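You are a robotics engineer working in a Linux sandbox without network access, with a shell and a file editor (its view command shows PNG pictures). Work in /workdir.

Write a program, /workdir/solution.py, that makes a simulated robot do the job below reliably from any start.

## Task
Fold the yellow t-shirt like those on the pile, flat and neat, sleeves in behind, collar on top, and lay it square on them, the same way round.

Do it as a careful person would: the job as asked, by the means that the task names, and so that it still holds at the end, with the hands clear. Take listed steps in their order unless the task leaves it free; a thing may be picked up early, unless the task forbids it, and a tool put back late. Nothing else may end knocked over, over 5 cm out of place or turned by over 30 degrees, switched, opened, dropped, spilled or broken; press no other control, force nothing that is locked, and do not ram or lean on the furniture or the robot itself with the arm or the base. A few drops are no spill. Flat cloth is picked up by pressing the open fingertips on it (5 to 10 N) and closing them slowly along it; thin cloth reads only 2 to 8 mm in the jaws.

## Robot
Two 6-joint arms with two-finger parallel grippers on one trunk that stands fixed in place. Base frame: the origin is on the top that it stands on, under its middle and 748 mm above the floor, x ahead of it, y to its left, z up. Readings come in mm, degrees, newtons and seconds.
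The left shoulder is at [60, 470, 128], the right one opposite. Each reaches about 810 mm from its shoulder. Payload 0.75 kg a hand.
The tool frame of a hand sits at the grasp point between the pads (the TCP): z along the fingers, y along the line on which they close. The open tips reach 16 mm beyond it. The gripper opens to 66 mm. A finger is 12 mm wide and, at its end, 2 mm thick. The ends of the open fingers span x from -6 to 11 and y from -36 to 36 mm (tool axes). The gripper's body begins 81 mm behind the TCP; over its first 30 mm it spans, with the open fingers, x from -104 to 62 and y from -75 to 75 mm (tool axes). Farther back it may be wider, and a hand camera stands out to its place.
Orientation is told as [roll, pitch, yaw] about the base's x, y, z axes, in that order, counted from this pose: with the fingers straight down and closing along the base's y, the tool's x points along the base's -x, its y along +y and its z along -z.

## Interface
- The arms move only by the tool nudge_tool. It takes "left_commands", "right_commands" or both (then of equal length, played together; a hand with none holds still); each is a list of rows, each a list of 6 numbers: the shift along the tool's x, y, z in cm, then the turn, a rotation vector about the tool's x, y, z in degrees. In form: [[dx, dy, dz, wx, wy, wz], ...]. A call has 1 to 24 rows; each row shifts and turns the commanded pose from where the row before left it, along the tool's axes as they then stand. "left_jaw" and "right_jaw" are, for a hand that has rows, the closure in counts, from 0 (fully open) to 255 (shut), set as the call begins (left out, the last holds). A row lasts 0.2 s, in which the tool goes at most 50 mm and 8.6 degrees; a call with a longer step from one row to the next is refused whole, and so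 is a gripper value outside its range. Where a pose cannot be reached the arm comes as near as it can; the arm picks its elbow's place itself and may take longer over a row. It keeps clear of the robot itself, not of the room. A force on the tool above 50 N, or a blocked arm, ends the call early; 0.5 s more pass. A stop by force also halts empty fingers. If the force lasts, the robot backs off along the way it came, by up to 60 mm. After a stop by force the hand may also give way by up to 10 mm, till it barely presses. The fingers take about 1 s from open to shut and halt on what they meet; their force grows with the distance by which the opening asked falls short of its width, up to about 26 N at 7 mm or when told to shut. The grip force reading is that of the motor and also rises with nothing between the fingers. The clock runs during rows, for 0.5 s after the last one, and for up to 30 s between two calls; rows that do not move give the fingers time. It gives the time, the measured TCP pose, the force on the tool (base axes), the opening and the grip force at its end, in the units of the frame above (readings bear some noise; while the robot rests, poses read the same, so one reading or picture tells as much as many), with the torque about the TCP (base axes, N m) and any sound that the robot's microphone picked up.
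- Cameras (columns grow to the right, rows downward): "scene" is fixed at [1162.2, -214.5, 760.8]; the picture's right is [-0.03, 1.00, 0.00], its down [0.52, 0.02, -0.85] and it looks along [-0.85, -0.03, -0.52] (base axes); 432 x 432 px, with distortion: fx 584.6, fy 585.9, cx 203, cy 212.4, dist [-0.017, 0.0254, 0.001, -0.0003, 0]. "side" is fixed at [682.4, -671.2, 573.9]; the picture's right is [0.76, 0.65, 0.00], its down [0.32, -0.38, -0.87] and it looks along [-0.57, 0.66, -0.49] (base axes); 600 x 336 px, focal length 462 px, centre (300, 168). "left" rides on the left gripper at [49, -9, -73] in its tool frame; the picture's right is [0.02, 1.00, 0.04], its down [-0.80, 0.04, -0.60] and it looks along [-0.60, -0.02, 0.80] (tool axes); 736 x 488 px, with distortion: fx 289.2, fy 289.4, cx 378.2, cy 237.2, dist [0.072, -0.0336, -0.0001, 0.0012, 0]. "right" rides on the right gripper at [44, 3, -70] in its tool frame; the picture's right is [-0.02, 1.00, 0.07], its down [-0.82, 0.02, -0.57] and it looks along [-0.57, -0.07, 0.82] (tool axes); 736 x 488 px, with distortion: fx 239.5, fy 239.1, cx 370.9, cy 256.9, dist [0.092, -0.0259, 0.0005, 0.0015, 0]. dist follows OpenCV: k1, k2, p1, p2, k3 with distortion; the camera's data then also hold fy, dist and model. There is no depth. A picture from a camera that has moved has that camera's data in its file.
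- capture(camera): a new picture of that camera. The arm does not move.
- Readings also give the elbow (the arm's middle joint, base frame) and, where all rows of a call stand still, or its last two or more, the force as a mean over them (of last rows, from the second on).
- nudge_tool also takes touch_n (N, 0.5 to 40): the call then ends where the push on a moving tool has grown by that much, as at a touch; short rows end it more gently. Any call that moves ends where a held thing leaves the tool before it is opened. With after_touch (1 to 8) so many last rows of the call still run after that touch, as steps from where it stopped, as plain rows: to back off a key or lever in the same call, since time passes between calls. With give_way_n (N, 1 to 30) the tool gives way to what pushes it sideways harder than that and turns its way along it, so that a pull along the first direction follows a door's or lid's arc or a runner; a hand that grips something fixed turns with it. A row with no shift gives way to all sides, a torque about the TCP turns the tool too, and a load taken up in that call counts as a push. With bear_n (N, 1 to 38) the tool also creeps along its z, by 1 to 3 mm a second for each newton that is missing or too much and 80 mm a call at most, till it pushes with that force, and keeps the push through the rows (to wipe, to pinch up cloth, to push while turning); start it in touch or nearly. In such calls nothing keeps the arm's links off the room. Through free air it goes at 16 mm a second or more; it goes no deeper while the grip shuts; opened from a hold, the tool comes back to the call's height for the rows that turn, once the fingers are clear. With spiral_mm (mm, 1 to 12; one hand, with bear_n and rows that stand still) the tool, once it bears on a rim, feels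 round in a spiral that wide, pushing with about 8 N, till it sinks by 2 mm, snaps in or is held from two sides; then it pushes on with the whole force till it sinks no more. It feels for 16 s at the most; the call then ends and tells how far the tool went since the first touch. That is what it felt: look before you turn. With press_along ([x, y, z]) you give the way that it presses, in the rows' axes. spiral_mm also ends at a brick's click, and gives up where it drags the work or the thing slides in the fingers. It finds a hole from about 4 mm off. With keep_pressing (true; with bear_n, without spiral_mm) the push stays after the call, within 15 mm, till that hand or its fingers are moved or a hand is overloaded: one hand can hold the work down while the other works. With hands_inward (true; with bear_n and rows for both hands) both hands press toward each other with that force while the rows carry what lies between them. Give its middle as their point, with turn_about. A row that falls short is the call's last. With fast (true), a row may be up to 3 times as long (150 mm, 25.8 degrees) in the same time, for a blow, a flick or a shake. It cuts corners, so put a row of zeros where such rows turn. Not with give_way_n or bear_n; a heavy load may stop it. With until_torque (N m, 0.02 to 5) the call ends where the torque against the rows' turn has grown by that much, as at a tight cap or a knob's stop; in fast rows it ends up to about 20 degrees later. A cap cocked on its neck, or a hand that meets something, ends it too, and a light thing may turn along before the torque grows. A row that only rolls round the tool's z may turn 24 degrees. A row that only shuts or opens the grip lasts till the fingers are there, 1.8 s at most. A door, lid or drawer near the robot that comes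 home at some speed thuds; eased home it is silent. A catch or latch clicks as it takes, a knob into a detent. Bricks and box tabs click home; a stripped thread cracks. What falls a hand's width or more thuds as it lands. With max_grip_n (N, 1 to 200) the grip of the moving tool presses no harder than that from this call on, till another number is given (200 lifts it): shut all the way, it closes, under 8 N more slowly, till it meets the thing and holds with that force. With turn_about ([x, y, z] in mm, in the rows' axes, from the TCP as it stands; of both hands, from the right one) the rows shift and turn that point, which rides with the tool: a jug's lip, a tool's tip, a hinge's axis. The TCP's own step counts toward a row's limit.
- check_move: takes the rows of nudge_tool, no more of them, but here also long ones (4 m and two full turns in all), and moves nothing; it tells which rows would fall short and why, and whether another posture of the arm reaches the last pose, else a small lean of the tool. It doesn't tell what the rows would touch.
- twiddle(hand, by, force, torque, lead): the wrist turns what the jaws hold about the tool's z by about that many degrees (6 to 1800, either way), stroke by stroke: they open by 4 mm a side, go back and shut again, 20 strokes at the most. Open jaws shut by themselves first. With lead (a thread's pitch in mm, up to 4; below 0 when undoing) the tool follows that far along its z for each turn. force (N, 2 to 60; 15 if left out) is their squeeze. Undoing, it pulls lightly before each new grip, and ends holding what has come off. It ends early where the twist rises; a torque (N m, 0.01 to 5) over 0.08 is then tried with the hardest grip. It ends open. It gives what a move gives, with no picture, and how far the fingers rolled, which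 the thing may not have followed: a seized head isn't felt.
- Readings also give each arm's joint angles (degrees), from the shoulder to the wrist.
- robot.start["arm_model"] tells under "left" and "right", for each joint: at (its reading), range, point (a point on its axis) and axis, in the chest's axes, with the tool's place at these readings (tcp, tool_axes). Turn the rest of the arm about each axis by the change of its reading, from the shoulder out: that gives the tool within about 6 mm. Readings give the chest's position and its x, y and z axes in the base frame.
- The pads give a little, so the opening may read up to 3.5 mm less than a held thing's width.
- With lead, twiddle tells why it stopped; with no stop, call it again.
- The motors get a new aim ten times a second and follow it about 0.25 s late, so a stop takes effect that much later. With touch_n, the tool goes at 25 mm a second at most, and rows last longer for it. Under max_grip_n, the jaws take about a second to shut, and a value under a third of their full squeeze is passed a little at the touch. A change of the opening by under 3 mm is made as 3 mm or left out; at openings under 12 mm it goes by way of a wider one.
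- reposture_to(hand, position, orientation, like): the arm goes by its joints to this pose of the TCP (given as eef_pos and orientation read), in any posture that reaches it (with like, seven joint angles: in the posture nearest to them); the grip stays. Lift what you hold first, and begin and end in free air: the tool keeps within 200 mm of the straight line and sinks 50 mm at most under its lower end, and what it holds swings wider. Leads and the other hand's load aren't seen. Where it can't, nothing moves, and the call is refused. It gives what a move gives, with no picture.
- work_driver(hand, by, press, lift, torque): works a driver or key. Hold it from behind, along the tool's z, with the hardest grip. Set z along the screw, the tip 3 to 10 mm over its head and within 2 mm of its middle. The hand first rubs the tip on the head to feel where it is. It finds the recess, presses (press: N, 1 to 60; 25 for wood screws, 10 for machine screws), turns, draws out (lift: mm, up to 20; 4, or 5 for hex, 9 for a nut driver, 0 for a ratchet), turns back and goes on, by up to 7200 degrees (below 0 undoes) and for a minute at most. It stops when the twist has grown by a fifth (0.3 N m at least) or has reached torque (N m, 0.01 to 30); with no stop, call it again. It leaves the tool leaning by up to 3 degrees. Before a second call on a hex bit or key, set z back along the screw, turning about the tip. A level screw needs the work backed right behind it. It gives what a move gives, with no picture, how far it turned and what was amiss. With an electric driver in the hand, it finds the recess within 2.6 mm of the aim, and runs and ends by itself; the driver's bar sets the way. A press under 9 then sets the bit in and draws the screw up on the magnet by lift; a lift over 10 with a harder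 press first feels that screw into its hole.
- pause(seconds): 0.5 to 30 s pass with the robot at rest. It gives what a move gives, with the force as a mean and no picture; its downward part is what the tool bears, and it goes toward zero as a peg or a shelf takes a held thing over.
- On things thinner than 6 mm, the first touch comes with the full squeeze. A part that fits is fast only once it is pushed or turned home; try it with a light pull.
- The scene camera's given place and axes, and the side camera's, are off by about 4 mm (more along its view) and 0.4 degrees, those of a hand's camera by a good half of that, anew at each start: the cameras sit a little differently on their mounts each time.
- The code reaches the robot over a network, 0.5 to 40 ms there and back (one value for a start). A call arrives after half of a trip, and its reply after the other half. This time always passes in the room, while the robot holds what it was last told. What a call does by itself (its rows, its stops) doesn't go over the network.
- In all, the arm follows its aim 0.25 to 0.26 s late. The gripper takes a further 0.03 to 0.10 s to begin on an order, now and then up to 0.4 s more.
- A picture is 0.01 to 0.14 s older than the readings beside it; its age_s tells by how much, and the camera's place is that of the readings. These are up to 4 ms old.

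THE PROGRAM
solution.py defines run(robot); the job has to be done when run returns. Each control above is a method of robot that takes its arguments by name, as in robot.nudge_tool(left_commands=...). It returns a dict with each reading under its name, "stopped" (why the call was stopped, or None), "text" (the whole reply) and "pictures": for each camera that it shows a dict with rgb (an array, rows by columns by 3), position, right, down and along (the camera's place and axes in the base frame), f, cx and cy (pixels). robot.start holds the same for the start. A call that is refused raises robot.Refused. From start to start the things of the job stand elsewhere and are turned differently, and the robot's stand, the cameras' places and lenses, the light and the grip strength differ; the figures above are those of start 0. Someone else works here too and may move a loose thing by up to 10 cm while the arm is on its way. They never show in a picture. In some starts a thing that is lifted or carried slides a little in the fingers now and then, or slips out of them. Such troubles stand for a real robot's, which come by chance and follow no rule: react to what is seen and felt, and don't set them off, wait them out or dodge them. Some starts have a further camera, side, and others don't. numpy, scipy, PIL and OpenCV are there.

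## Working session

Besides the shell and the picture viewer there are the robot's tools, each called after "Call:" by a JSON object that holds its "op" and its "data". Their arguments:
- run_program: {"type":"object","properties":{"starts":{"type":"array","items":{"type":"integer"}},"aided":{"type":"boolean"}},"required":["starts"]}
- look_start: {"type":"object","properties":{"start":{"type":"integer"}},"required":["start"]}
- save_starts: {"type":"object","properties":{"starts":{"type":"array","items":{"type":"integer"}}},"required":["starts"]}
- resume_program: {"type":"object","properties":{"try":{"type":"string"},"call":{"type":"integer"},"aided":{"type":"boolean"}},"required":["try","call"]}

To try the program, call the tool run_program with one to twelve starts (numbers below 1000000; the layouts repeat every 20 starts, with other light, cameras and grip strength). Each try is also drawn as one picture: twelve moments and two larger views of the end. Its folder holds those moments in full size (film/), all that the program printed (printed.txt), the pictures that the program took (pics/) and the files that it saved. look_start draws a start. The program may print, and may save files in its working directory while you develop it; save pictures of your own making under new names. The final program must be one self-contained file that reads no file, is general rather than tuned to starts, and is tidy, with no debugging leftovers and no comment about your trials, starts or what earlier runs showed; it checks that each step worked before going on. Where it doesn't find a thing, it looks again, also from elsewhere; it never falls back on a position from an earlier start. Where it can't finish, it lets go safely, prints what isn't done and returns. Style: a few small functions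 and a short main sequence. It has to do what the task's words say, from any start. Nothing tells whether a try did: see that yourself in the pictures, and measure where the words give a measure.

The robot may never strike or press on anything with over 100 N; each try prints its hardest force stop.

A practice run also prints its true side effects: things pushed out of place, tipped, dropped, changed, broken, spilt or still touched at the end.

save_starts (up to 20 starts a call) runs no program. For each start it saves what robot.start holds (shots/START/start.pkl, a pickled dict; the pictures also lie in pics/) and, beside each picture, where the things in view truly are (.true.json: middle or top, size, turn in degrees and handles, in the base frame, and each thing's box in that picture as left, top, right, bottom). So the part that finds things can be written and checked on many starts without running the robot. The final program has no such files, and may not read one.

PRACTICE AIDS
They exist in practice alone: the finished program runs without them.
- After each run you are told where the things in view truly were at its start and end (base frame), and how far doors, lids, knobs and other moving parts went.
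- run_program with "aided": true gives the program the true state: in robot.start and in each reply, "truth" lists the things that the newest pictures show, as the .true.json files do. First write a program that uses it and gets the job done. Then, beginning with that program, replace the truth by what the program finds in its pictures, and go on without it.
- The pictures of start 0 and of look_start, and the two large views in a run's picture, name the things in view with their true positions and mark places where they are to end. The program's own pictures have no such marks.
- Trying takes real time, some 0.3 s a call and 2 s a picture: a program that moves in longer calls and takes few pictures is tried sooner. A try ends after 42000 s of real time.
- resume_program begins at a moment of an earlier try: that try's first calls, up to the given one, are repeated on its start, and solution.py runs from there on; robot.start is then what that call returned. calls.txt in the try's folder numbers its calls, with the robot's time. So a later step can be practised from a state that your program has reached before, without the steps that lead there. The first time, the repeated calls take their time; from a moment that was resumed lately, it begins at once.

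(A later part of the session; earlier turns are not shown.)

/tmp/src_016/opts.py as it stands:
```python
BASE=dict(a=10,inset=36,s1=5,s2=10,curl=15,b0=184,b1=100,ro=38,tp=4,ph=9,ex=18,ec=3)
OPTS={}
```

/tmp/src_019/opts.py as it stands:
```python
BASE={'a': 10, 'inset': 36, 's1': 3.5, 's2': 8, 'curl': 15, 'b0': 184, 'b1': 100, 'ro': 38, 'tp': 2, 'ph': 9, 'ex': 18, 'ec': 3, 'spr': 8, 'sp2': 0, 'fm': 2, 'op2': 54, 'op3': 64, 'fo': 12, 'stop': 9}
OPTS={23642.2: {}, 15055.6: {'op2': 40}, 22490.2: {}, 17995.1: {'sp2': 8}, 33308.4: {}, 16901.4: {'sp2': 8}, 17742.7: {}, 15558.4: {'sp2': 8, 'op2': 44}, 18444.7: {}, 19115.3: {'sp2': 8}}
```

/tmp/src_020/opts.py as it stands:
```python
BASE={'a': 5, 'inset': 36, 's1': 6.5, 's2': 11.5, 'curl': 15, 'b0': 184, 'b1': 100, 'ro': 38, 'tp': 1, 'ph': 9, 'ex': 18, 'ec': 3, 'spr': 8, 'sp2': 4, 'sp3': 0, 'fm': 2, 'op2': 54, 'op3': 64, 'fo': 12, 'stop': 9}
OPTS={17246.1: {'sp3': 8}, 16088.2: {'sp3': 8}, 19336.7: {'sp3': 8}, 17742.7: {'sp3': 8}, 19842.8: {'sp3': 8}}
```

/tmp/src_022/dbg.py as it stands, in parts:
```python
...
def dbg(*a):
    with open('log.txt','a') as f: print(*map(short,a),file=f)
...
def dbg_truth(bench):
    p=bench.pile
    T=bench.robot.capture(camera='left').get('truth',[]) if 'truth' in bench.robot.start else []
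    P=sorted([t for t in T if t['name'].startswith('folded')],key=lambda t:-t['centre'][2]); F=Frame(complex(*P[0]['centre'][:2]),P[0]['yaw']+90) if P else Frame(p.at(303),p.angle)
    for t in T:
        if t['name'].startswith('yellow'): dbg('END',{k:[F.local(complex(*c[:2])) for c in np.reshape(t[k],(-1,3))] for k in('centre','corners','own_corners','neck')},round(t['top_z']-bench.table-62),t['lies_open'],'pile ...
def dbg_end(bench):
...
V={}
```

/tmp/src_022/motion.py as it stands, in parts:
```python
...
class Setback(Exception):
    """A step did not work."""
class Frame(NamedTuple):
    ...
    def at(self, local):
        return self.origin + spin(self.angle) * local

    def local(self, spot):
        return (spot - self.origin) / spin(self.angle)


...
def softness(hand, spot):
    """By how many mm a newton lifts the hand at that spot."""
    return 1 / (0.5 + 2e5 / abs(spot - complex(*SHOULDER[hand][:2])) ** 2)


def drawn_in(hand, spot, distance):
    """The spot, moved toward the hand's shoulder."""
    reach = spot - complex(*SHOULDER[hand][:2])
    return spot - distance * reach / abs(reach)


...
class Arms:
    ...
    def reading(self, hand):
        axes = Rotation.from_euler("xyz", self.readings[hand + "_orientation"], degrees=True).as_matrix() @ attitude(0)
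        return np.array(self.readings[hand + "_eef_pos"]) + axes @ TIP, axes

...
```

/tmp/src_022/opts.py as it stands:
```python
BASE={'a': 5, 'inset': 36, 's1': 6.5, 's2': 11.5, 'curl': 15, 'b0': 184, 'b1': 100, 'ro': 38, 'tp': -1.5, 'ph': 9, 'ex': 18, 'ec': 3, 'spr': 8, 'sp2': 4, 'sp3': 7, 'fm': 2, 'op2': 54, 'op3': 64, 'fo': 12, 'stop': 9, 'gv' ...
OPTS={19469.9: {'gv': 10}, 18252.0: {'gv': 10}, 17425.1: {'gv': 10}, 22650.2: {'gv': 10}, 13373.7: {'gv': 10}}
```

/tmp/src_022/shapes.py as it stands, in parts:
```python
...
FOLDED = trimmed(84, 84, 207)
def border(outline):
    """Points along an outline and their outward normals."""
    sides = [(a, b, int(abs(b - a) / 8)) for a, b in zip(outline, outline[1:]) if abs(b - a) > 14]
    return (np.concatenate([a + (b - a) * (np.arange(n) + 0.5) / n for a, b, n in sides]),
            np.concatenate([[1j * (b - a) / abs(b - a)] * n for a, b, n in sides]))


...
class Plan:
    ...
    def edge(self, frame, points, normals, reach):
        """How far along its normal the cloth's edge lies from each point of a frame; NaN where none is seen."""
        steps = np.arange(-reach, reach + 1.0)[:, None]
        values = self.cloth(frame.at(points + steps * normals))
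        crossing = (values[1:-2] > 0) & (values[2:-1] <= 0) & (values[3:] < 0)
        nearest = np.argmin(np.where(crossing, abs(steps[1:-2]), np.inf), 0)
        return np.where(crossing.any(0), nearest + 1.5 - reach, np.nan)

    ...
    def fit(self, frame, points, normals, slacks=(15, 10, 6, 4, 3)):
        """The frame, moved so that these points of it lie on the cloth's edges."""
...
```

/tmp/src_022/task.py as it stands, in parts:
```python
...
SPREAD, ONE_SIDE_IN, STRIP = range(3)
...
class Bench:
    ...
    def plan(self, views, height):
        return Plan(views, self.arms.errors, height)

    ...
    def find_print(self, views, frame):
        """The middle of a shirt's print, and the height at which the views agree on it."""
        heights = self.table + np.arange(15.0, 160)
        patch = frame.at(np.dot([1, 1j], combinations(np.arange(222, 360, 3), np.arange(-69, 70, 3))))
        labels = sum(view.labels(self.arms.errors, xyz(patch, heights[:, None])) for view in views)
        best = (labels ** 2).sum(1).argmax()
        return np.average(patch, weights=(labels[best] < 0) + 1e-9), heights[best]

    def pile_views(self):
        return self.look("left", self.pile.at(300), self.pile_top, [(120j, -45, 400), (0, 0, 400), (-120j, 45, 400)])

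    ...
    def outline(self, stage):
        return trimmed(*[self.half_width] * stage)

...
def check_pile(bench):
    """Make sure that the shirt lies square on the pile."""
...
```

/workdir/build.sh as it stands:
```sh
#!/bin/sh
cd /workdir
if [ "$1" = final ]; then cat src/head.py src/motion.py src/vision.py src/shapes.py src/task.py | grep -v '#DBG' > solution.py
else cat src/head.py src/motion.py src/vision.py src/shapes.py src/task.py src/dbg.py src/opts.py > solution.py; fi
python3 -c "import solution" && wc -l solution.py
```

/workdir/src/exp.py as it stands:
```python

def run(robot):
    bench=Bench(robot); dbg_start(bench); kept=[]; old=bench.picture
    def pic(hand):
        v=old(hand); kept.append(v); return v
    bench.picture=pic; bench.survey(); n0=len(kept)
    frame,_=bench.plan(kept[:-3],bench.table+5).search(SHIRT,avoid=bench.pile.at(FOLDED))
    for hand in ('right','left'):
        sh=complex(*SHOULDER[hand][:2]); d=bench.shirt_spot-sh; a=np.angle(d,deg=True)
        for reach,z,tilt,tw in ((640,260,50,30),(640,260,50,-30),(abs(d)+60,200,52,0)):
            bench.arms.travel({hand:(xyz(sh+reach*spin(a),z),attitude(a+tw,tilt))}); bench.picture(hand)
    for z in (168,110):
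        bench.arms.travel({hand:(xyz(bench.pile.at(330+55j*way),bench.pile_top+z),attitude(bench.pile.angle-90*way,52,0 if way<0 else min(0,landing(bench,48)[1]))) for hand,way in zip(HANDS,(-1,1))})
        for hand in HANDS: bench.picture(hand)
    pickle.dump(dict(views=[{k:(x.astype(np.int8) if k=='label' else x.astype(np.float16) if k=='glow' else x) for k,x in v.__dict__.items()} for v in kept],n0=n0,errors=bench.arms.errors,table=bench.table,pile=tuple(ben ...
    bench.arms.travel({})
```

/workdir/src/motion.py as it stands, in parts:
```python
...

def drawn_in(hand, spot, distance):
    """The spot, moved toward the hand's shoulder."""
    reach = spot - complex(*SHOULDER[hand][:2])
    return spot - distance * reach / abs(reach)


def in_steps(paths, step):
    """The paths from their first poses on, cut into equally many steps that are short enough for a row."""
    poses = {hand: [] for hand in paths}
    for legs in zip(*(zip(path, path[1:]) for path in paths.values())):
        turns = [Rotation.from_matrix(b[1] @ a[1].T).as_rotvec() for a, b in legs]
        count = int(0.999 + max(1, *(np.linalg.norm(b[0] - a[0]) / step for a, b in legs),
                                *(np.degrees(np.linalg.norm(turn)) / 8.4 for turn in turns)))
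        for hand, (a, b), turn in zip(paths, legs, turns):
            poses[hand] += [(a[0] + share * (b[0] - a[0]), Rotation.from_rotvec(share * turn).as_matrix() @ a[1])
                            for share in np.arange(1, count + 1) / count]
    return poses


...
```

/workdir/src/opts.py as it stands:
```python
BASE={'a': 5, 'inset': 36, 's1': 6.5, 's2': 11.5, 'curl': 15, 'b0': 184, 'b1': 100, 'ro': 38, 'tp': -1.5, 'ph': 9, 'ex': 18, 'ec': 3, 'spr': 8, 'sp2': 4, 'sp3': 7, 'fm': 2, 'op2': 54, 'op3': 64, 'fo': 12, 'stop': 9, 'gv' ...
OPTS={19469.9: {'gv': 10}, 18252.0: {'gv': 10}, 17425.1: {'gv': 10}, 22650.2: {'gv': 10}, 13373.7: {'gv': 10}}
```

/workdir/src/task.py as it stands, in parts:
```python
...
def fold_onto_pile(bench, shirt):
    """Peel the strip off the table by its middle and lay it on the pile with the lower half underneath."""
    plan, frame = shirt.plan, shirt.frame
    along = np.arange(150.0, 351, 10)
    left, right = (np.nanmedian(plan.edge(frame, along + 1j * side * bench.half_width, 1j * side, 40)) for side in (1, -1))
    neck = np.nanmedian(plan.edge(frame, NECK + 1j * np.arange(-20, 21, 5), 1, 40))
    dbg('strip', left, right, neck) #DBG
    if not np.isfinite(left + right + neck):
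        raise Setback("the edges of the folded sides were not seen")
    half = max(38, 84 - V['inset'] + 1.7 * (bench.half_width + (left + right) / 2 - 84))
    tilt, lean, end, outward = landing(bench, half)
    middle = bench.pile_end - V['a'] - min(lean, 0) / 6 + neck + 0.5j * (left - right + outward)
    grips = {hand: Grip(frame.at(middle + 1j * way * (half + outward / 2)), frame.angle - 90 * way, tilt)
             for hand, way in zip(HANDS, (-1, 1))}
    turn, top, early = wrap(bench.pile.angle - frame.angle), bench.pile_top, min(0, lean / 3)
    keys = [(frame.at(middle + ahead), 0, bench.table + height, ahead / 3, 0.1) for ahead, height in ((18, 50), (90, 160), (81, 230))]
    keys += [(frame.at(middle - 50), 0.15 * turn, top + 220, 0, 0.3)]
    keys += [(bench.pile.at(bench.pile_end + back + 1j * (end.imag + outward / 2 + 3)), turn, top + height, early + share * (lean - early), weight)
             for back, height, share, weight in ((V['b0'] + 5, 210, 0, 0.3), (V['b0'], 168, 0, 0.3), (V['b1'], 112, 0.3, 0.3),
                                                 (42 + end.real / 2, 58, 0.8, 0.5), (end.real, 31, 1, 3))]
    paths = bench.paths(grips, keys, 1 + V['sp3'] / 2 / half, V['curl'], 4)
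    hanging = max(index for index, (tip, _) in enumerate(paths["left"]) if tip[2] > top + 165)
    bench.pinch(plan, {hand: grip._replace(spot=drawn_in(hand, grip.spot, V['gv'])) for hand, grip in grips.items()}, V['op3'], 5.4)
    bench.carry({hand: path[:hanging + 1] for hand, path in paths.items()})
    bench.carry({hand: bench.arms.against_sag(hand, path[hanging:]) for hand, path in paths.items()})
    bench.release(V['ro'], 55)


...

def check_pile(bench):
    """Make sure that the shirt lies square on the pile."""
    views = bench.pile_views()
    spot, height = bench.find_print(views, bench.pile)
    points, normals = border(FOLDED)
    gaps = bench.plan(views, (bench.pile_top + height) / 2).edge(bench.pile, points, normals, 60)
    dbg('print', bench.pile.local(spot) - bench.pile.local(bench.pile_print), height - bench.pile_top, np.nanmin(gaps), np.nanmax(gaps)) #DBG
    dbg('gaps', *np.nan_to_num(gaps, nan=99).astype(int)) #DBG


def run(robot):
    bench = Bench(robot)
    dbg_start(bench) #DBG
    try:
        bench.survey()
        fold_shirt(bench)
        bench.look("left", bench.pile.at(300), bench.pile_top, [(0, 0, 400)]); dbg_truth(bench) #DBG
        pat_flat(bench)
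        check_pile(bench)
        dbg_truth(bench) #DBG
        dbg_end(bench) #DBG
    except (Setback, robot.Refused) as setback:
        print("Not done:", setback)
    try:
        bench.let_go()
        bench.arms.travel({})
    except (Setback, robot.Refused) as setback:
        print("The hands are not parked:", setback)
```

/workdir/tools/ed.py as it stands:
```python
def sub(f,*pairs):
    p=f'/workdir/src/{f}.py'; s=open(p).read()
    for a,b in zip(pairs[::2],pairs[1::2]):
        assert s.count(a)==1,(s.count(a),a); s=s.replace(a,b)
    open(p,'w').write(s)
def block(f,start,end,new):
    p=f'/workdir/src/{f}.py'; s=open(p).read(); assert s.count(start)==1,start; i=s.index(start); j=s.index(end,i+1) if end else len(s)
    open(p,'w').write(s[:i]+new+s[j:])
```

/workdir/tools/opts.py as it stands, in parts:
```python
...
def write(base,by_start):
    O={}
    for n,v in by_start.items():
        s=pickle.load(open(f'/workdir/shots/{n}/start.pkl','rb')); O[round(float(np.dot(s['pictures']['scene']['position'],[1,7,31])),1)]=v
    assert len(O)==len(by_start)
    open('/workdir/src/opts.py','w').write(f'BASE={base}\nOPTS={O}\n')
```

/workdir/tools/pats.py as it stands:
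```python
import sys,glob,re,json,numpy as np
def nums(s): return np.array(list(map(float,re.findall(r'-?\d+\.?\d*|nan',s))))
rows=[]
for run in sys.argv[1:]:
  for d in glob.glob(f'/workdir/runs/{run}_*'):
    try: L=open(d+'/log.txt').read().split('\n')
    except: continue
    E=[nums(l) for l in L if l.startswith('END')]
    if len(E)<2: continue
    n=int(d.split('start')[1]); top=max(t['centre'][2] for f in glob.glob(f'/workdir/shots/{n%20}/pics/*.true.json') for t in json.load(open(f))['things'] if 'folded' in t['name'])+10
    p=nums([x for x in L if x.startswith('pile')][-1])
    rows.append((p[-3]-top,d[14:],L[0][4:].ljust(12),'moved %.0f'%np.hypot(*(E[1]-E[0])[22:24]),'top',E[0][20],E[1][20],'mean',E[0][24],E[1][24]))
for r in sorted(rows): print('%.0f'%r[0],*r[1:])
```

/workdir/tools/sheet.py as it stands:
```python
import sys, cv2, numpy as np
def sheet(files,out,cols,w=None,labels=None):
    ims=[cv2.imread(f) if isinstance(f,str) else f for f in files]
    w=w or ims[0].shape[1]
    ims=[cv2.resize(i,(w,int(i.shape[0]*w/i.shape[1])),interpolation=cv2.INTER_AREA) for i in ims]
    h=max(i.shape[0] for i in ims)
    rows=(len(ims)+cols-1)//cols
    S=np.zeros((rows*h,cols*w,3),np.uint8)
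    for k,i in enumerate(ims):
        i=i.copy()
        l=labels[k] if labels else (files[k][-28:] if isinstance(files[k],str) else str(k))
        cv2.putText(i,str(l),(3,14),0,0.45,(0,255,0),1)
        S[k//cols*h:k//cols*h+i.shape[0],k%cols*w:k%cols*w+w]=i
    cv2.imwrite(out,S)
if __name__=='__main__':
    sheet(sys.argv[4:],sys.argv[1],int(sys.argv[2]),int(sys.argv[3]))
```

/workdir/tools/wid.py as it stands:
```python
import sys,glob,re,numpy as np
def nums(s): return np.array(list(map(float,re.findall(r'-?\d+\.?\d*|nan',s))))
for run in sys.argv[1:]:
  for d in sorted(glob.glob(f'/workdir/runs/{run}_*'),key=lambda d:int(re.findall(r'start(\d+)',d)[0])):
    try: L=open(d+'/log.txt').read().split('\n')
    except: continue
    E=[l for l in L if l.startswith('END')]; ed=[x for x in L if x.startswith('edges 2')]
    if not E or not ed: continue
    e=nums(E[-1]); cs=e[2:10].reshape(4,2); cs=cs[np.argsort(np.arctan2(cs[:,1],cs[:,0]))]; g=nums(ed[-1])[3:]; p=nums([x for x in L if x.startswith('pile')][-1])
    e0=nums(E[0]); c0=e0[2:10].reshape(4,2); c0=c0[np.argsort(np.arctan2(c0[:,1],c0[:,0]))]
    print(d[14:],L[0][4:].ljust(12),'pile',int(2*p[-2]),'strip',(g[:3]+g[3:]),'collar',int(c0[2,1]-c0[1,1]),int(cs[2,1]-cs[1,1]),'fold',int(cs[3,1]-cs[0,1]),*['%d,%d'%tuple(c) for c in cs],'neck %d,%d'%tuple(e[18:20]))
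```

```bash
cd /workdir && grep -h ^gaps runs/022_start{300,301,315,328,338,330}/log.txt runs/020_start228/log.txt | cut -c1-260; python3 - <<'E'
exec(open('tools/ed.py').read())
block('motion','def drawn_in','def in_steps','')
sub('task','''    plan, frame = shirt.plan, shirt.frame
    along = np.arange(150.0, 351, 10)
''','''    plan, along = shirt.plan, np.arange(150.0, 351, 10)
    points, normals = border(bench.outline(STRIP))
    sides = abs(normals.imag) > 0.99
    frame = plan.fit(shirt.frame, points[sides], normals[sides], (15, 15))
''',"dbg('strip', left, right, neck)","dbg('strip', left, right, neck, frame.angle - shirt.frame.angle)",
"frame.at(middle + 1j * way * (half + outward / 2))","frame.at(middle + way * (V['gv'] + 1j * (half + outward / 2)))",
"{hand: grip._replace(spot=drawn_in(hand, grip.spot, V['gv'])) for hand, grip in grips.items()}","grips",
"1j * (end.imag + outward / 2 + 3))","1j * (end.imag + outward * (share - 0.5) + 3))")
exec(open('tools/opts.py').read()); exec(open('src/opts.py').read())
BASE.update(tp=1.5,gv=2,s1=5,s2=10,ph=13)
write(BASE,{})
E
./build.sh && python3 tools/fake.py 19 && grep -E '^(strip|landing|print)' /tmp/fake19/log.txt
```

```text
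gaps 2 2 2 4 2 3 3 1 -2 -39 -10 -6 -6 -8 -6 -4 -2 -1 -1 0 2 4 7 11 11 11 12 12 14 19 24 19 8 9 11 6 9 13 17 18 19 21 21 22 21 22 23 13 15 11 7 9 8 5 3 4 4 4 4 4 5 5 3 3 4 6 4 4 4 2 2 -35 -10 -5 -7 -7 -5 -3 -2 0 0 1
gaps 8 6 4 2 1 0 0 -1 -1 -4 0 7 7 6 7 8 8 7 9 9 10 11 13 13 13 11 12 12 12 15 15 8 7 1 -13 -10 -5 -4 -2 -3 -1 -2 -1 0 -1 1 -12 -10 -10 -8 -5 -1 7 15 14 10 11 13 13 13 12 10 6 1 -3 -5 -7 -7 -8 -9 -8 -12 -54 -4 2 7 9 11 11 11 10 9
gaps 8 7 8 7 6 7 4 3 1 1 10 11 11 8 7 8 7 7 8 9 7 8 9 9 10 9 9 10 10 14 17 13 4 1 2 4 1 2 4 4 5 6 4 3 3 2 2 2 4 6 11 16 22 18 27 31 29 27 24 22 20 19 18 17 16 15 14 12 11 9 10 7 9 8 8 9 11 11 12 11 10 9
gaps 6 6 4 5 5 1 0 -2 -5 -9 -11 4 2 4 4 6 7 7 6 7 7 7 8 9 10 12 11 12 13 18 20 17 3 -1 -5 -4 0 0 -2 -3 -1 2 0 0 -2 -4 -5 1 1 1 4 11 13 29 31 29 26 26 22 20 17 13 11 9 6 7 6 5 5 4 4 3 7 9 10 10 9 10 8 9 8 8
gaps 20 18 16 14 12 12 10 5 0 99 -9 -11 -11 -11 -10 -11 -10 -10 -11 -11 -11 -10 -10 -9 -9 -7 -5 -5 -3 -8 -8 -7 -9 -12 -16 -16 -9 3 0 -2 -2 -3 -4 -4 -9 -11 -14 -15 -7 7 9 17 23 22 21 22 20 20 20 19 18 17 16 16 15 16 15 11 10 10 10 8 16 16 18 19 22 23 23 23 24 2
gaps 4 3 3 3 2 0 0 0 -2 0 1 0 0 -1 0 3 7 9 10 12 15 20 23 26 23 21 20 19 14 8 7 4 7 11 2 0 3 6 9 10 12 12 13 14 14 14 14 4 8 9 17 20 18 20 20 19 16 14 11 6 6 4 2 0 -1 -1 -3 -5 -7 -9 -9 -12 -34 -3 0 0 0 3 6 4 3 3
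gaps 13 11 10 8 8 6 6 4 0 -55 -4 -7 -7 -7 -5 -5 -5 -3 0 1 2 3 4 5 4 5 7 7 7 -1 -7 -11 -10 -4 3 11 16 18 19 24 19 14 8 4 0 -5 -11 -10 -6 0 21 23 29 36 33 33 31 30 29 26 22 20 15 14 13 9 7 5 3 0 0 -2 0 20 19 17 17 17 15 14 14 13
1003 solution.py
19 clock 244.7 cpu 15
strip -1.50 -2.5 0.50 -0.13
landing 37.5 -60.0 (32,0) 9
print (24,2) 22.0 -18.5 28.5
```

```bash
cd /workdir && python3 - <<'E'
exec(open('tools/ed.py').read())
block('task','def check_pile','def run(','''def check_pile(bench):
    """Make sure that the shirt lies face up and square on the pile."""
    views = bench.pile_views()
    spot, height = bench.find_print(views, bench.pile)
    gaps = bench.plan(views, (bench.pile_top + height) / 2).edge(bench.pile, *border(FOLDED), 60)
    dbg('print', bench.pile.local(spot) - bench.pile.local(bench.pile_print), height - bench.pile_top, np.nanmax(gaps)) #DBG
    dbg_truth(bench); dbg_end(bench) #DBG
    if height < bench.pile_top + 8 or abs(spot - bench.pile_print) > 35:
        raise Setback("the shirt does not lie face up on the middle of the pile")
    if np.sum(gaps > 31) > 2:
        raise Setback("the shirt sticks out over the edge of the pile")


''')
sub('task','''        dbg_truth(bench) #DBG
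        dbg_end(bench) #DBG
''','')
E
./build.sh && python3 tools/fake.py 2 5
```

```text
1004 solution.py
2 clock 260.6 cpu 13
5 clock 261.3 cpu 13
```

Call:
{"op": "run_program", "data": {"starts": [342,343,348,345,346,349,351,352,354,356,357,359], "aided": true}}

```text
start 342: the program ran to its end; ended at 318 s after 138 calls; force stops 0; side effects: none; picture: runs/024_start342/film.png
truly, at the start (base frame, mm): yellow t-shirt middle [296.0, -193.0, -6.0], its own corners (two of the hem, then the upper outer ends) [[84.0, -54.0, -8.0], [106.0, -355.0, -7.0], [421.0, -405.0, -8.0], [403.0, 23.0, -8.0]], the middle of its top edge [429.0, -216.0, -8.0], 96% lying open; folded yellow t-shirt middle [211.0, 198.0, 41.0], turned 96.0 degrees; folded yellow t-shirt middle [211.0, 192.0, 20.0], turned 97.0 degrees; folded yellow t-shirt middle [215.0, 200.0, 0.0], turned 94.0 degrees
truly, at the end (base frame, mm): yellow t-shirt middle [219.0, 199.0, 65.0], its own corners (two of the hem, then the upper outer ends) [[136.0, 106.0, 62.0], [144.0, 234.0, 59.0], [167.0, 233.0, 66.0], [178.0, 198.0, 58.0]], the middle of its top edge [120.0, 179.0, 55.0], 29% lying open; folded yellow t-shirt middle [211.0, 198.0, 41.0], turned 96.0 degrees; folded yellow t-shirt middle [211.0, 192.0, 20.0], turned 97.0 degrees; folded yellow t-shirt middle [215.0, 200.0, 0.0], turned 94.0 degrees

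start 343: the program ran to its end; ended at 321 s after 140 calls; force stops 0; side effects: none; picture: runs/024_start343/film.png
truly, at the start (base frame, mm): yellow t-shirt middle [398.0, -200.0, -2.0], its own corners (two of the hem, then the upper outer ends) [[205.0, -37.0, -3.0], [185.0, -337.0, -3.0], [486.0, -435.0, -2.0], [508.0, 21.0, 7.0]], the middle of its top edge [575.0, -209.0, -3.0], 100% lying open; folded yellow t-shirt middle [408.0, 197.0, 46.0], turned 96.0 degrees; folded yellow t-shirt middle [408.0, 188.0, 26.0], turned 97.0 degrees; folded yellow t-shirt middle [412.0, 195.0, 5.0], turned 95.0 degrees; price stand middle [94.0, 330.0, 51.0], turned 21.0 degrees
truly, at the end (base frame, mm): yellow t-shirt middle [418.0, 200.0, 70.0], its own corners (two of the hem, then the upper outer ends) [[327.0, 125.0, 65.0], [338.0, 261.0, 61.0], [372.0, 183.0, 62.0], [389.0, 141.0, 76.0]], the middle of its top edge [322.0, 185.0, 61.0], 29% lying open; folded yellow t-shirt middle [408.0, 197.0, 46.0], turned 96.0 degrees; folded yellow t-shirt middle [408.0, 188.0, 26.0], turned 97.0 degrees; price stand middle [94.0, 330.0, 51.0], turned 21.0 degrees; folded yellow t-shirt middle [412.0, 195.0, 5.0], turned 95.0 degrees

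start 348: the program ran to its end; ended at 323 s after 145 calls; force stops 0; side effects: none; picture: runs/024_start348/film.png
truly, at the start (base frame, mm): yellow t-shirt middle [348.0, -135.0, -5.0], its own corners (two of the hem, then the upper outer ends) [[98.0, -148.0, -6.0], [291.0, -372.0, -6.0], [576.0, -232.0, -6.0], [280.0, -76.0, 6.0]], the middle of its top edge [480.0, -8.0, -6.0], 94% lying open; folded yellow t-shirt middle [154.0, 187.0, 43.0], turned 118.0 degrees; folded yellow t-shirt middle [156.0, 183.0, 22.0], turned 119.0 degrees; folded yellow t-shirt middle [159.0, 192.0, 2.0], turned 117.0 degrees
truly, at the end (base frame, mm): yellow t-shirt middle [156.0, 203.0, 66.0], its own corners (two of the hem, then the upper outer ends) [[88.0, 123.0, 57.0], [81.0, 229.0, 66.0], [112.0, 184.0, 76.0], [120.0, 176.0, 60.0]], the middle of its top edge [65.0, 177.0, 55.0], 27% lying open; folded yellow t-shirt middle [154.0, 187.0, 43.0], turned 118.0 degrees; folded yellow t-shirt middle [156.0, 183.0, 22.0], turned 119.0 degrees; folded yellow t-shirt middle [159.0, 192.0, 2.0], turned 117.0 degrees

start 345: the program ran to its end; ended at 314 s after 133 calls; force stops 0; side effects: none; picture: runs/024_start345/film.png
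truly, at the start (base frame, mm): yellow t-shirt middle [420.0, -193.0, -3.0], its own corners (two of the hem, then the upper outer ends) [[228.0, -34.0, -4.0], [209.0, -333.0, -4.0], [435.0, -291.0, 16.0], [540.0, 23.0, -4.0]], the middle of its top edge [599.0, -213.0, -4.0], 98% lying open; folded yellow t-shirt middle [498.0, 201.0, 45.0], turned 91.0 degrees; folded yellow t-shirt middle [497.0, 193.0, 24.0], turned 92.0 degrees; folded yellow t-shirt middle [502.0, 200.0, 4.0], turned 89.0 degrees; price stand middle [112.0, 328.0, 50.0], turned 26.0 degrees
truly, at the end (base frame, mm): yellow t-shirt middle [515.0, 198.0, 68.0], its own corners (two of the hem, then the upper outer ends) [[427.0, 156.0, 72.0], [436.0, 247.0, 62.0], [489.0, 178.0, 66.0], [486.0, 234.0, 73.0]], the middle of its top edge [412.0, 195.0, 56.0], 28% lying open; price stand middle [112.0, 328.0, 50.0], turned 26.0 degrees; folded yellow t-shirt middle [498.0, 201.0, 45.0], turned 91.0 degrees; folded yellow t-shirt middle [497.0, 193.0, 24.0], turned 92.0 degrees; folded yellow t-shirt middle [502.0, 200.0, 4.0], turned 89.0 degrees

start 346: the program ran to its end; ended at 315 s after 138 calls; force stops 0; side effects: none; picture: runs/024_start346/film.png
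truly, at the start (base frame, mm): yellow t-shirt middle [303.0, -195.0, -1.0], its own corners (two of the hem, then the upper outer ends) [[90.0, -56.0, -1.0], [106.0, -356.0, -1.0], [416.0, -420.0, 0.0], [391.0, 40.0, 0.0]], the middle of its top edge [483.0, -186.0, -1.0], 100% lying open; folded yellow t-shirt middle [245.0, 167.0, 48.0], turned 73.0 degrees; folded yellow t-shirt middle [246.0, 164.0, 27.0], turned 74.0 degrees; folded yellow t-shirt middle [253.0, 168.0, 7.0], turned 71.0 degrees
truly, at the end (base frame, mm): yellow t-shirt middle [254.0, 169.0, 70.0], its own corners (two of the hem, then the upper outer ends) [[132.0, 125.0, 67.0], [209.0, 254.0, 64.0], [196.0, 238.0, 65.0], [241.0, 202.0, 63.0]], the middle of its top edge [156.0, 173.0, 68.0], 31% lying open; folded yellow t-shirt middle [245.0, 167.0, 48.0], turned 73.0 degrees; folded yellow t-shirt middle [246.0, 164.0, 27.0], turned 74.0 degrees; folded yellow t-shirt middle [253.0, 168.0, 7.0], turned 71.0 degrees

start 349: the program ran to its end; ended at 292 s after 129 calls; force stops 0; side effects: none; picture: runs/024_start349/film.png
truly, at the start (base frame, mm): yellow t-shirt middle [267.0, -215.0, -6.0], its own corners (two of the hem, then the upper outer ends) [[81.0, -43.0, -6.0], [47.0, -342.0, -5.0], [343.0, -456.0, -5.0], [394.0, 2.0, -5.0]], the middle of its top edge [447.0, -236.0, -6.0], 100% lying open; folded yellow t-shirt middle [347.0, 152.0, 43.0], turned 84.0 degrees; folded yellow t-shirt middle [345.0, 146.0, 22.0], turned 86.0 degrees; folded yellow t-shirt middle [351.0, 153.0, 2.0], turned 83.0 degrees
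truly, at the end (base frame, mm): yellow t-shirt middle [354.0, 158.0, 65.0], its own corners (two of the hem, then the upper outer ends) [[275.0, 140.0, 59.0], [298.0, 224.0, 68.0], [301.0, 184.0, 59.0], [304.0, 162.0, 60.0]], the middle of its top edge [259.0, 173.0, 55.0], 29% lying open; folded yellow t-shirt middle [347.0, 152.0, 43.0], turned 84.0 degrees; folded yellow t-shirt middle [345.0, 146.0, 22.0], turned 86.0 degrees; folded yellow t-shirt middle [351.0, 153.0, 2.0], turned 83.0 degrees

start 351: the program ran to its end; ended at 309 s after 133 calls; force stops 0; side effects: none; picture: runs/024_start351/film.png
truly, at the start (base frame, mm): yellow t-shirt middle [269.0, -163.0, 1.0], its own corners (two of the hem, then the upper outer ends) [[57.0, -32.0, 0.0], [79.0, -332.0, 0.0], [334.0, -273.0, 31.0], [358.0, 67.0, 0.0]], the middle of its top edge [450.0, -158.0, 0.0], 97% lying open; folded yellow t-shirt middle [298.0, 231.0, 49.0], turned 82.0 degrees; folded yellow t-shirt middle [298.0, 226.0, 28.0], turned 83.0 degrees; folded yellow t-shirt middle [305.0, 232.0, 8.0], turned 80.0 degrees
truly, at the end (base frame, mm): yellow t-shirt middle [305.0, 231.0, 72.0], its own corners (two of the hem, then the upper outer ends) [[224.0, 198.0, 65.0], [235.0, 268.0, 66.0], [262.0, 221.0, 65.0], [268.0, 200.0, 64.0]], the middle of its top edge [208.0, 259.0, 60.0], 30% lying open; folded yellow t-shirt middle [298.0, 231.0, 49.0], turned 82.0 degrees; folded yellow t-shirt middle [298.0, 226.0, 28.0], turned 83.0 degrees; folded yellow t-shirt middle [305.0, 232.0, 8.0], turned 80.0 degrees

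start 352: the program ran to its end; ended at 299 s after 130 calls; force stops 0; side effects: none; picture: runs/024_start352/film.png
truly, at the start (base frame, mm): yellow t-shirt middle [408.0, -163.0, -6.0], its own corners (two of the hem, then the upper outer ends) [[188.0, -36.0, -8.0], [222.0, -335.0, -7.0], [525.0, -357.0, -3.0], [484.0, 76.0, -7.0]], the middle of its top edge [587.0, -145.0, -8.0], 100% lying open; folded yellow t-shirt middle [376.0, 230.0, 41.0], turned 102.0 degrees; folded yellow t-shirt middle [376.0, 222.0, 21.0], turned 103.0 degrees; folded yellow t-shirt middle [380.0, 229.0, 1.0], turned 101.0 degrees
truly, at the end (base frame, mm): yellow t-shirt middle [387.0, 237.0, 64.0], its own corners (two of the hem, then the upper outer ends) [[306.0, 183.0, 62.0], [288.0, 275.0, 57.0], [355.0, 218.0, 62.0], [357.0, 272.0, 60.0]], the middle of its top edge [289.0, 212.0, 53.0], 27% lying open; folded yellow t-shirt middle [376.0, 230.0, 41.0], turned 102.0 degrees; folded yellow t-shirt middle [376.0, 222.0, 21.0], turned 103.0 degrees; folded yellow t-shirt middle [380.0, 229.0, 1.0], turned 101.0 degrees

start 354: the program ran to its end; ended at 313 s after 131 calls; force stops 0; side effects: none; picture: runs/024_start354/film.png
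truly, at the start (base frame, mm): yellow t-shirt middle [292.0, -193.0, -1.0], its own corners (two of the hem, then the upper outer ends) [[83.0, -48.0, -1.0], [91.0, -349.0, 0.0], [400.0, -420.0, 0.0], [387.0, 40.0, 0.0]], the middle of its top edge [472.0, -187.0, -1.0], 100% lying open; folded yellow t-shirt middle [355.0, 187.0, 48.0], turned 90.0 degrees; folded yellow t-shirt middle [353.0, 183.0, 27.0], turned 92.0 degrees; folded yellow t-shirt middle [359.0, 189.0, 7.0], turned 89.0 degrees
truly, at the end (base frame, mm): yellow t-shirt middle [357.0, 192.0, 71.0], its own corners (two of the hem, then the upper outer ends) [[279.0, 147.0, 64.0], [291.0, 235.0, 71.0], [291.0, 193.0, 67.0], [329.0, 208.0, 63.0]], the middle of its top edge [253.0, 193.0, 58.0], 31% lying open; folded yellow t-shirt middle [354.0, 188.0, 48.0], turned 90.0 degrees; folded yellow t-shirt middle [353.0, 183.0, 27.0], turned 92.0 degrees; folded yellow t-shirt middle [359.0, 189.0, 7.0], turned 89.0 degrees

start 356: the program ran to its end; ended at 289 s after 129 calls; force stops 0; side effects: none; picture: runs/024_start356/film.png
truly, at the start (base frame, mm): yellow t-shirt middle [295.0, -188.0, -3.0], its own corners (two of the hem, then the upper outer ends) [[77.0, -56.0, -3.0], [104.0, -356.0, -2.0], [416.0, -409.0, -2.0], [375.0, 50.0, -2.0]], the middle of its top edge [474.0, -172.0, -3.0], 100% lying open; folded yellow t-shirt middle [182.0, 197.0, 46.0], turned 120.0 degrees; folded yellow t-shirt middle [185.0, 192.0, 25.0], turned 121.0 degrees; folded yellow t-shirt middle [187.0, 198.0, 5.0], turned 119.0 degrees
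truly, at the end (base frame, mm): yellow t-shirt middle [191.0, 213.0, 67.0], its own corners (two of the hem, then the upper outer ends) [[137.0, 100.0, 66.0], [83.0, 269.0, 46.0], [150.0, 168.0, 66.0], [166.0, 210.0, 62.0]], the middle of its top edge [100.0, 164.0, 58.0], 30% lying open; folded yellow t-shirt middle [182.0, 197.0, 46.0], turned 120.0 degrees; folded yellow t-shirt middle [185.0, 192.0, 25.0], turned 121.0 degrees; folded yellow t-shirt middle [187.0, 198.0, 5.0], turned 119.0 degrees

start 357: the program ran to its end; ended at 285 s after 125 calls; force stops 0; side effects: none; picture: runs/024_start357/film.png
truly, at the start (base frame, mm): yellow t-shirt middle [290.0, -190.0, -2.0], its own corners (two of the hem, then the upper outer ends) [[80.0, -48.0, -3.0], [92.0, -349.0, -2.0], [401.0, -416.0, -2.0], [382.0, 44.0, -2.0]], the middle of its top edge [470.0, -183.0, -3.0], 100% lying open; folded yellow t-shirt middle [212.0, 150.0, 46.0], turned 119.0 degrees; folded yellow t-shirt middle [215.0, 146.0, 25.0], turned 120.0 degrees; folded yellow t-shirt middle [217.0, 152.0, 5.0], turned 117.0 degrees
truly, at the end (base frame, mm): yellow t-shirt middle [218.0, 164.0, 68.0], its own corners (two of the hem, then the upper outer ends) [[172.0, 75.0, 63.0], [127.0, 172.0, 67.0], [180.0, 147.0, 67.0], [192.0, 156.0, 61.0]], the middle of its top edge [131.0, 117.0, 58.0], 30% lying open; folded yellow t-shirt middle [212.0, 150.0, 46.0], turned 119.0 degrees; folded yellow t-shirt middle [215.0, 146.0, 25.0], turned 120.0 degrees; folded yellow t-shirt middle [217.0, 152.0, 5.0], turned 117.0 degrees

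start 359: the program ran to its end; ended at 289 s after 127 calls; force stops 0; side effects: none; picture: runs/024_start359/film.png
truly, at the start (base frame, mm): yellow t-shirt middle [439.0, -103.0, 2.0], its own corners (two of the hem, then the upper outer ends) [[241.0, 56.0, 1.0], [232.0, -245.0, 1.0], [520.0, -334.0, 3.0], [552.0, 122.0, 2.0]], the middle of its top edge [617.0, -113.0, 1.0], 100% lying open; folded yellow t-shirt middle [427.0, 272.0, 50.0], turned 81.0 degrees; folded yellow t-shirt middle [425.0, 267.0, 30.0], turned 82.0 degrees; folded yellow t-shirt middle [432.0, 272.0, 9.0], turned 80.0 degrees
truly, at the end (base frame, mm): yellow t-shirt middle [440.0, 272.0, 72.0], its own corners (two of the hem, then the upper outer ends) [[353.0, 235.0, 62.0], [386.0, 331.0, 69.0], [389.0, 245.0, 77.0], [367.0, 284.0, 64.0]], the middle of its top edge [344.0, 293.0, 62.0], 29% lying open; price stand middle [197.0, 441.0, 55.0], turned 92.0 degrees; folded yellow t-shirt middle [427.0, 272.0, 50.0], turned 81.0 degrees; folded yellow t-shirt middle [425.0, 267.0, 30.0], turned 82.0 degrees; folded yellow t-shirt middle [432.0, 272.0, 9.0], turned 80.0 degrees
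```

```bash
cd /workdir && python3 tools/skew.py 024; python3 tools/wid.py 024; python3 tools/pats.py 024; python3 tools/rep.py 024 end; grep . runs/024_*/printed.txt
```

```text
2 024_342 lean   45 gap 101 | hang neck   -8 hem    6 dz   1 du  -1 | pinch dalong  -6 du   4 | end neck  92,   9 hem   20 (262,-5) [98.5 82.5 83.5] [86.5 81.5 87.5]
3 024_343 lean  -30 gap 101 | hang neck   -1 hem   -6 dz -14 du  -1 | pinch dalong  -5 du   7 | end neck  87,   3 hem   -4 (262,-0) [82.5 84.5 82.5] [86.5 83.5 81.5]
5 024_345 lean  -60 gap 100 | hang neck  -13 hem   -3 dz -13 du  -1 | pinch dalong  -6 du   4 | end neck  86,   4 hem   -2 (262,0) [82.5 78.5 80.5] [83.5 79.5 80.5]
6 024_346 lean   45 gap  93 | hang neck   19 hem    2 dz  -2 du   1 | pinch dalong   0 du   4 | end neck  87,  20 hem    0 (263,-0) [85.5 82.5 81.5] [89.5 80.5 84.5]
8 024_348 lean    8 gap  89 | hang neck  -33 hem  -31 dz  -1 du  -2 | pinch dalong -10 du   3 | end neck  83, -33 hem  -22 (265,-3) [81.5 79.5 81.5] [80.5 82.5 77.5]
9 024_349 lean   45 gap  94 | hang neck  -13 hem  -22 dz  -3 du   1 | pinch dalong  -5 du   4 | end neck  90, -12 hem  -24 (262,-6) [75.5 80.5 83.5] [76.5 80.5 91.5]
11 024_351 lean   38 gap 101 | hang neck  -11 hem    5 dz -13 du  -1 | pinch dalong  -6 du   3 | end neck  93, -15 hem    8 (261,-4) [82.5 84.5 84.5] [81.5 81.5 87.5]
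12 024_352 lean  -45 gap  83 | hang neck   -3 hem  -13 dz   4 du  -2 | pinch dalong -10 du   3 | end neck  89,  -0 hem  -16 (264,2) [78.5 76.5 80.5] [79.5 75.5 81.5]
14 024_354 lean    8 gap 106 | hang neck    1 hem    1 dz  -5 du   0 | pinch dalong  -4 du   5 | end neck 101,  -5 hem   -3 (263,2) [83.5 83.5 86.5] [81.5 86.5 82.5]
16 024_356 lean   -8 gap  83 | hang neck  -12 hem  -23 dz  -2 du  -1 | pinch dalong  -5 du   6 | end neck  88, -12 hem  -25 (262,-1) [79.5 79.5 77.5] [78.5 77.5 74.5]
17 024_357 lean    8 gap  98 | hang neck   15 hem   -1 dz   5 du  -1 | pinch dalong  -6 du   4 | end neck  87, -10 hem   -7 (263,-5) [83.5 82.5 84.5] [84.5 81.5 86.5]
19 024_359 lean  -60 gap 110 | hang neck  -17 hem    6 dz  -7 du  -1 | pinch dalong  -6 du   2 | end neck  85,  -8 hem   -2 (258,-3) [81.5 78.5 87.5] [80.5 79.5 84.5]
024_start342              pile 162 strip [185. 164. 171.] collar 171 173 fold 164 -100,-78 90,-64 68,109 -87,86 neck 92,9
024_start343              pile 161 strip [169. 168. 164.] collar 175 175 fold 162 -90,-82 71,-97 82,78 -87,80 neck 87,3
024_start345              pile 164 strip [166. 158. 161.] collar 160 169 fold 154 -105,-68 74,-83 78,86 -95,86 neck 86,4
024_start346              pile 160 strip [175. 163. 166.] collar 199 201 fold 156 -95,-73 70,-102 71,99 -91,83 neck 87,20
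024_start348              pile 163 strip [162. 162. 159.] collar 152 147 fold 156 -108,-77 74,-88 90,59 -74,79 neck 83,-33
024_start349              pile 162 strip [152. 161. 175.] collar 162 171 fold 162 -94,-84 81,-84 84,87 -82,78 neck 90,-12
024_start351              pile 162 strip [164. 166. 172.] collar 186 188 fold 162 -94,-83 78,-103 81,85 -85,79 neck 93,-15
024_start352              pile 162 strip [158. 152. 162.] collar 178 162 fold 145 -95,-77 76,-89 84,73 -97,68 neck 89,0
024_start354              pile 162 strip [165. 170. 169.] collar 190 192 fold 163 -94,-86 86,-104 90,88 -85,77 neck 101,-5
024_start356              pile 161 strip [158. 157. 152.] collar 168 168 fold 154 -109,-80 81,-86 78,82 -92,74 neck 88,-12
024_start357              pile 161 strip [168. 164. 171.] collar 192 194 fold 157 -106,-81 69,-111 78,83 -93,76 neck 87,-10
024_start359              pile 161 strip [162. 158. 172.] collar 201 203 fold 157 -93,-80 71,-99 63,104 -93,77 neck 85,-8
-7 024_start345              moved 0 top 48.0 33.0 mean 16.0 13.0
-6 024_start354              moved 1 top 42.0 36.0 mean 16.0 13.0
-5 024_start343              moved 0 top 49.0 40.0 mean 16.0 14.0
-4 024_start349              moved 0 top 40.0 35.0 mean 15.0 12.0
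-4 024_start351              moved 0 top 41.0 35.0 mean 17.0 13.0
-4 024_start357              moved 0 top 38.0 32.0 mean 16.0 12.0
-4 024_start359              moved 0 top 40.0 33.0 mean 14.0 12.0
-3 024_start348              moved 0 top 45.0 39.0 mean 17.0 13.0
-2 024_start356              moved 0 top 43.0 29.0 mean 14.0 11.0
-2 024_start342              moved 0 top 42.0 35.0 mean 17.0 14.0
-2 024_start352              moved 0 top 47.0 35.0 mean 15.0 13.0
-2 024_start346              moved 0 top 45.0 36.0 mean 15.0 12.0
```

View /workdir/view/b.png

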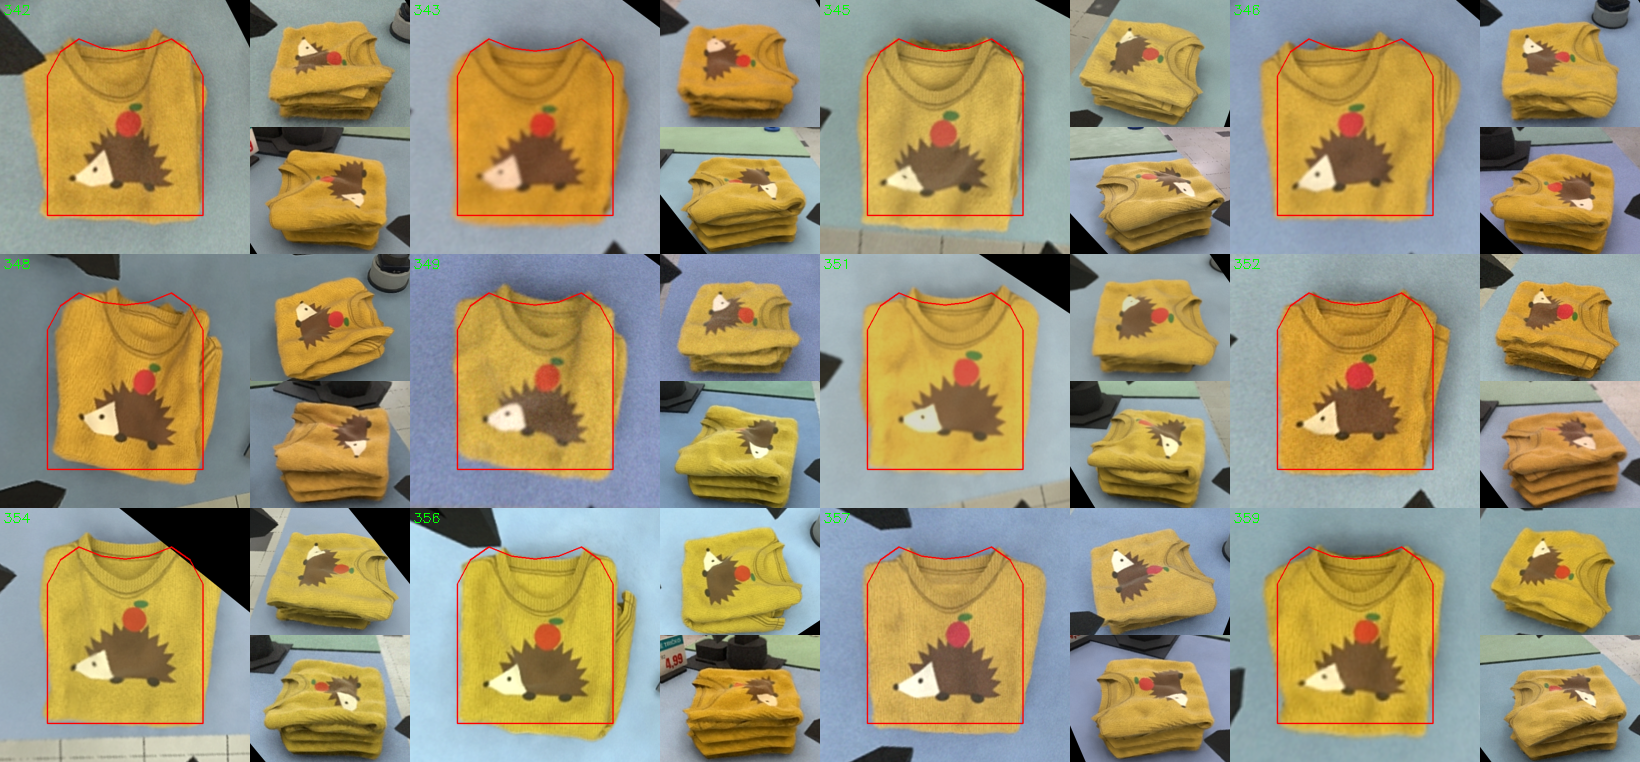

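Call:
{"op": "save_starts", "data": {"starts": [368,366,372,376,369,362]}}

```text
shots/368: start.pkl, pics/000_scene.true.json, pics/000_right.true.json, pics/000_left.true.json, pics/000_side.true.json
shots/366: start.pkl, pics/000_scene.true.json, pics/000_right.true.json, pics/000_left.true.json, pics/000_side.true.json
shots/372: start.pkl, pics/000_scene.true.json, pics/000_right.true.json, pics/000_left.true.json, pics/000_side.true.json
shots/376: start.pkl, pics/000_scene.true.json, pics/000_right.true.json, pics/000_left.true.json, pics/000_side.true.json
shots/369: start.pkl, pics/000_scene.true.json, pics/000_right.true.json, pics/000_left.true.json, pics/000_side.true.json
shots/362: start.pkl, pics/000_scene.true.json, pics/000_right.true.json, pics/000_left.true.json, pics/000_side.true.json
```

```bash
cd /workdir && grep -n "against_sag" -A4 src/motion.py && grep -n "^def fold_onto_pile" -A32 src/task.py | cut -c1-170; cat src/opts.py
```

```text
227:    def against_sag(self, hand, path):
228-        """The path, shifted to make up for what the hand now lacks, less and less toward its end."""
229-        lack = self.sent[hand][0] - self.reading(hand)[0]
230-        return [(tip + share * lack, axes) for (tip, axes), share in zip(path, 1 - np.linspace(0, 1, len(path)) ** 2)]
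231-
363:def fold_onto_pile(bench, shirt):
364-    """Peel the strip off the table by its middle and lay it on the pile with the lower half underneath."""
365-    plan, along = shirt.plan, np.arange(150.0, 351, 10)
366-    points, normals = border(bench.outline(STRIP))
367-    sides = abs(normals.imag) > 0.99
368-    frame = plan.fit(shirt.frame, points[sides], normals[sides], (15, 15))
369-    left, right = (np.nanmedian(plan.edge(frame, along + 1j * side * bench.half_width, 1j * side, 40)) for side in (1, -1))
370-    neck = np.nanmedian(plan.edge(frame, NECK + 1j * np.arange(-20, 21, 5), 1, 40))
371-    dbg('strip', left, right, neck, frame.angle - shirt.frame.angle) #DBG
372-    if not np.isfinite(left + right + neck):
373-        raise Setback("the edges of the folded sides were not seen")
374-    half = max(38, 84 - V['inset'] + 1.7 * (bench.half_width + (left + right) / 2 - 84))
375-    tilt, lean, end, outward = landing(bench, half)
376-    middle = bench.pile_end - V['a'] - min(lean, 0) / 6 + neck + 0.5j * (left - right + outward)
377-    grips = {hand: Grip(frame.at(middle + way * (V['gv'] + 1j * (half + outward / 2))), frame.angle - 90 * way, tilt)
378-             for hand, way in zip(HANDS, (-1, 1))}
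379-    turn, top, early = wrap(bench.pile.angle - frame.angle), bench.pile_top, min(0, lean / 3)
380-    keys = [(frame.at(middle + ahead), 0, bench.table + height, ahead / 3, 0.1) for ahead, height in ((18, 50), (90, 160), (81, 230))]
381-    keys += [(frame.at(middle - 50), 0.15 * turn, top + 220, 0, 0.3)]
382-    keys += [(bench.pile.at(bench.pile_end + back + 1j * (end.imag + outward * (share - 0.5) + 3)), turn, top + height, early + share * (lean - early), weight)
383-             for back, height, share, weight in ((V['b0'] + 5, 210, 0, 0.3), (V['b0'], 168, 0, 0.3), (V['b1'], 112, 0.3, 0.3),
384-                                                 (42 + end.real / 2, 58, 0.8, 0.5), (end.real, 31, 1, 3))]
385-    paths = bench.paths(grips, keys, 1 + V['sp3'] / 2 / half, V['curl'], 4)
386-    hanging = max(index for index, (tip, _) in enumerate(paths["left"]) if tip[2] > top + 165)
387-    bench.pinch(plan, grips, V['op3'], 5.4)
388-    bench.carry({hand: path[:hanging + 1] for hand, path in paths.items()})
389-    bench.carry({hand: bench.arms.against_sag(hand, path[hanging:]) for hand, path in paths.items()})
390-    bench.release(V['ro'], 55)
391-
392-
393-def pat_flat(bench):
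394-    """Press the air out of the shirt on the pile with the open fingertips."""
395-    along, across, height = combinations((335, 280, 228), (-20, 20), (60, V['ph'], V['ph'], 60))
BASE={'a': 5, 'inset': 36, 's1': 5, 's2': 10, 'curl': 15, 'b0': 184, 'b1': 100, 'ro': 38, 'tp': 1.5, 'ph': 13, 'ex': 18, 'ec': 3, 'spr': 8, 'sp2': 4, 'sp3': 7, 'fm': 2, 'op2': 54, 'op3': 64, 'fo': 12, 'stop': 9, 'gv': 2}
OPTS={}
```

```bash
cd /workdir && python3 - <<'E'
exec(open('tools/ed.py').read())
sub('motion','''        lack = self.sent[hand][0] - self.reading(hand)[0]
''','''        lack = self.sent[hand][0] - self.reading(hand)[0] + [0, 0, V['sag'] * softness(hand, complex(*path[0][0][:2]))]
''')
sub('task',"frame.at(middle + way * (V['gv'] + 1j * (half + outward / 2)))","frame.at(middle + 1j * way * (half + outward / 2))",
"(share - 0.5) + 3)), turn, top","(share - 0.5) + 3)), turn + 3, top",
"((V['b0'] + 5, 210, 0, 0.3), (V['b0'], 168, 0, 0.3),","((V['b0'] + 5, 218, 0, 0.3), (V['b0'] + 2, 195, 0, 0.3), (V['b0'], 168, 0, 0.3),",
"tip[2] > top + 165","tip[2] > top + 190")
exec(open('tools/opts.py').read()); exec(open('src/opts.py').read())
BASE.update(tp=5,s1=3.5,s2=8.5,sag=5)
write(BASE,{n:dict(tp=8,s1=1.5,s2=6.5) for n in (368,366,372,376,369,362)})
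E
./build.sh && python3 tools/fake.py 19 13 && grep -E 'leans' /tmp/fake19/log.txt | tail -2
```

```text
1004 solution.py
Not done: the shirt sticks out over the edge of the pile
19 clock 244.7 cpu 15
13 clock 273.6 cpu 14
left leans [[0 45 -15] [0 45 -37] [0 45 -30] [0 52 -7] [0 52 7] [0 52 15] [0 52 15] [0 52 22] [0 52 30] [0 45 37]] strain 0.00
right leans [[0 45 0] [0 52 -15] [0 45 -22] [0 52 -22] [0 52 -22] [0 52 -22] [0 52 -45] [0 52 -52] [0 52 -52] [0 52 -52]] strain 0.00
```

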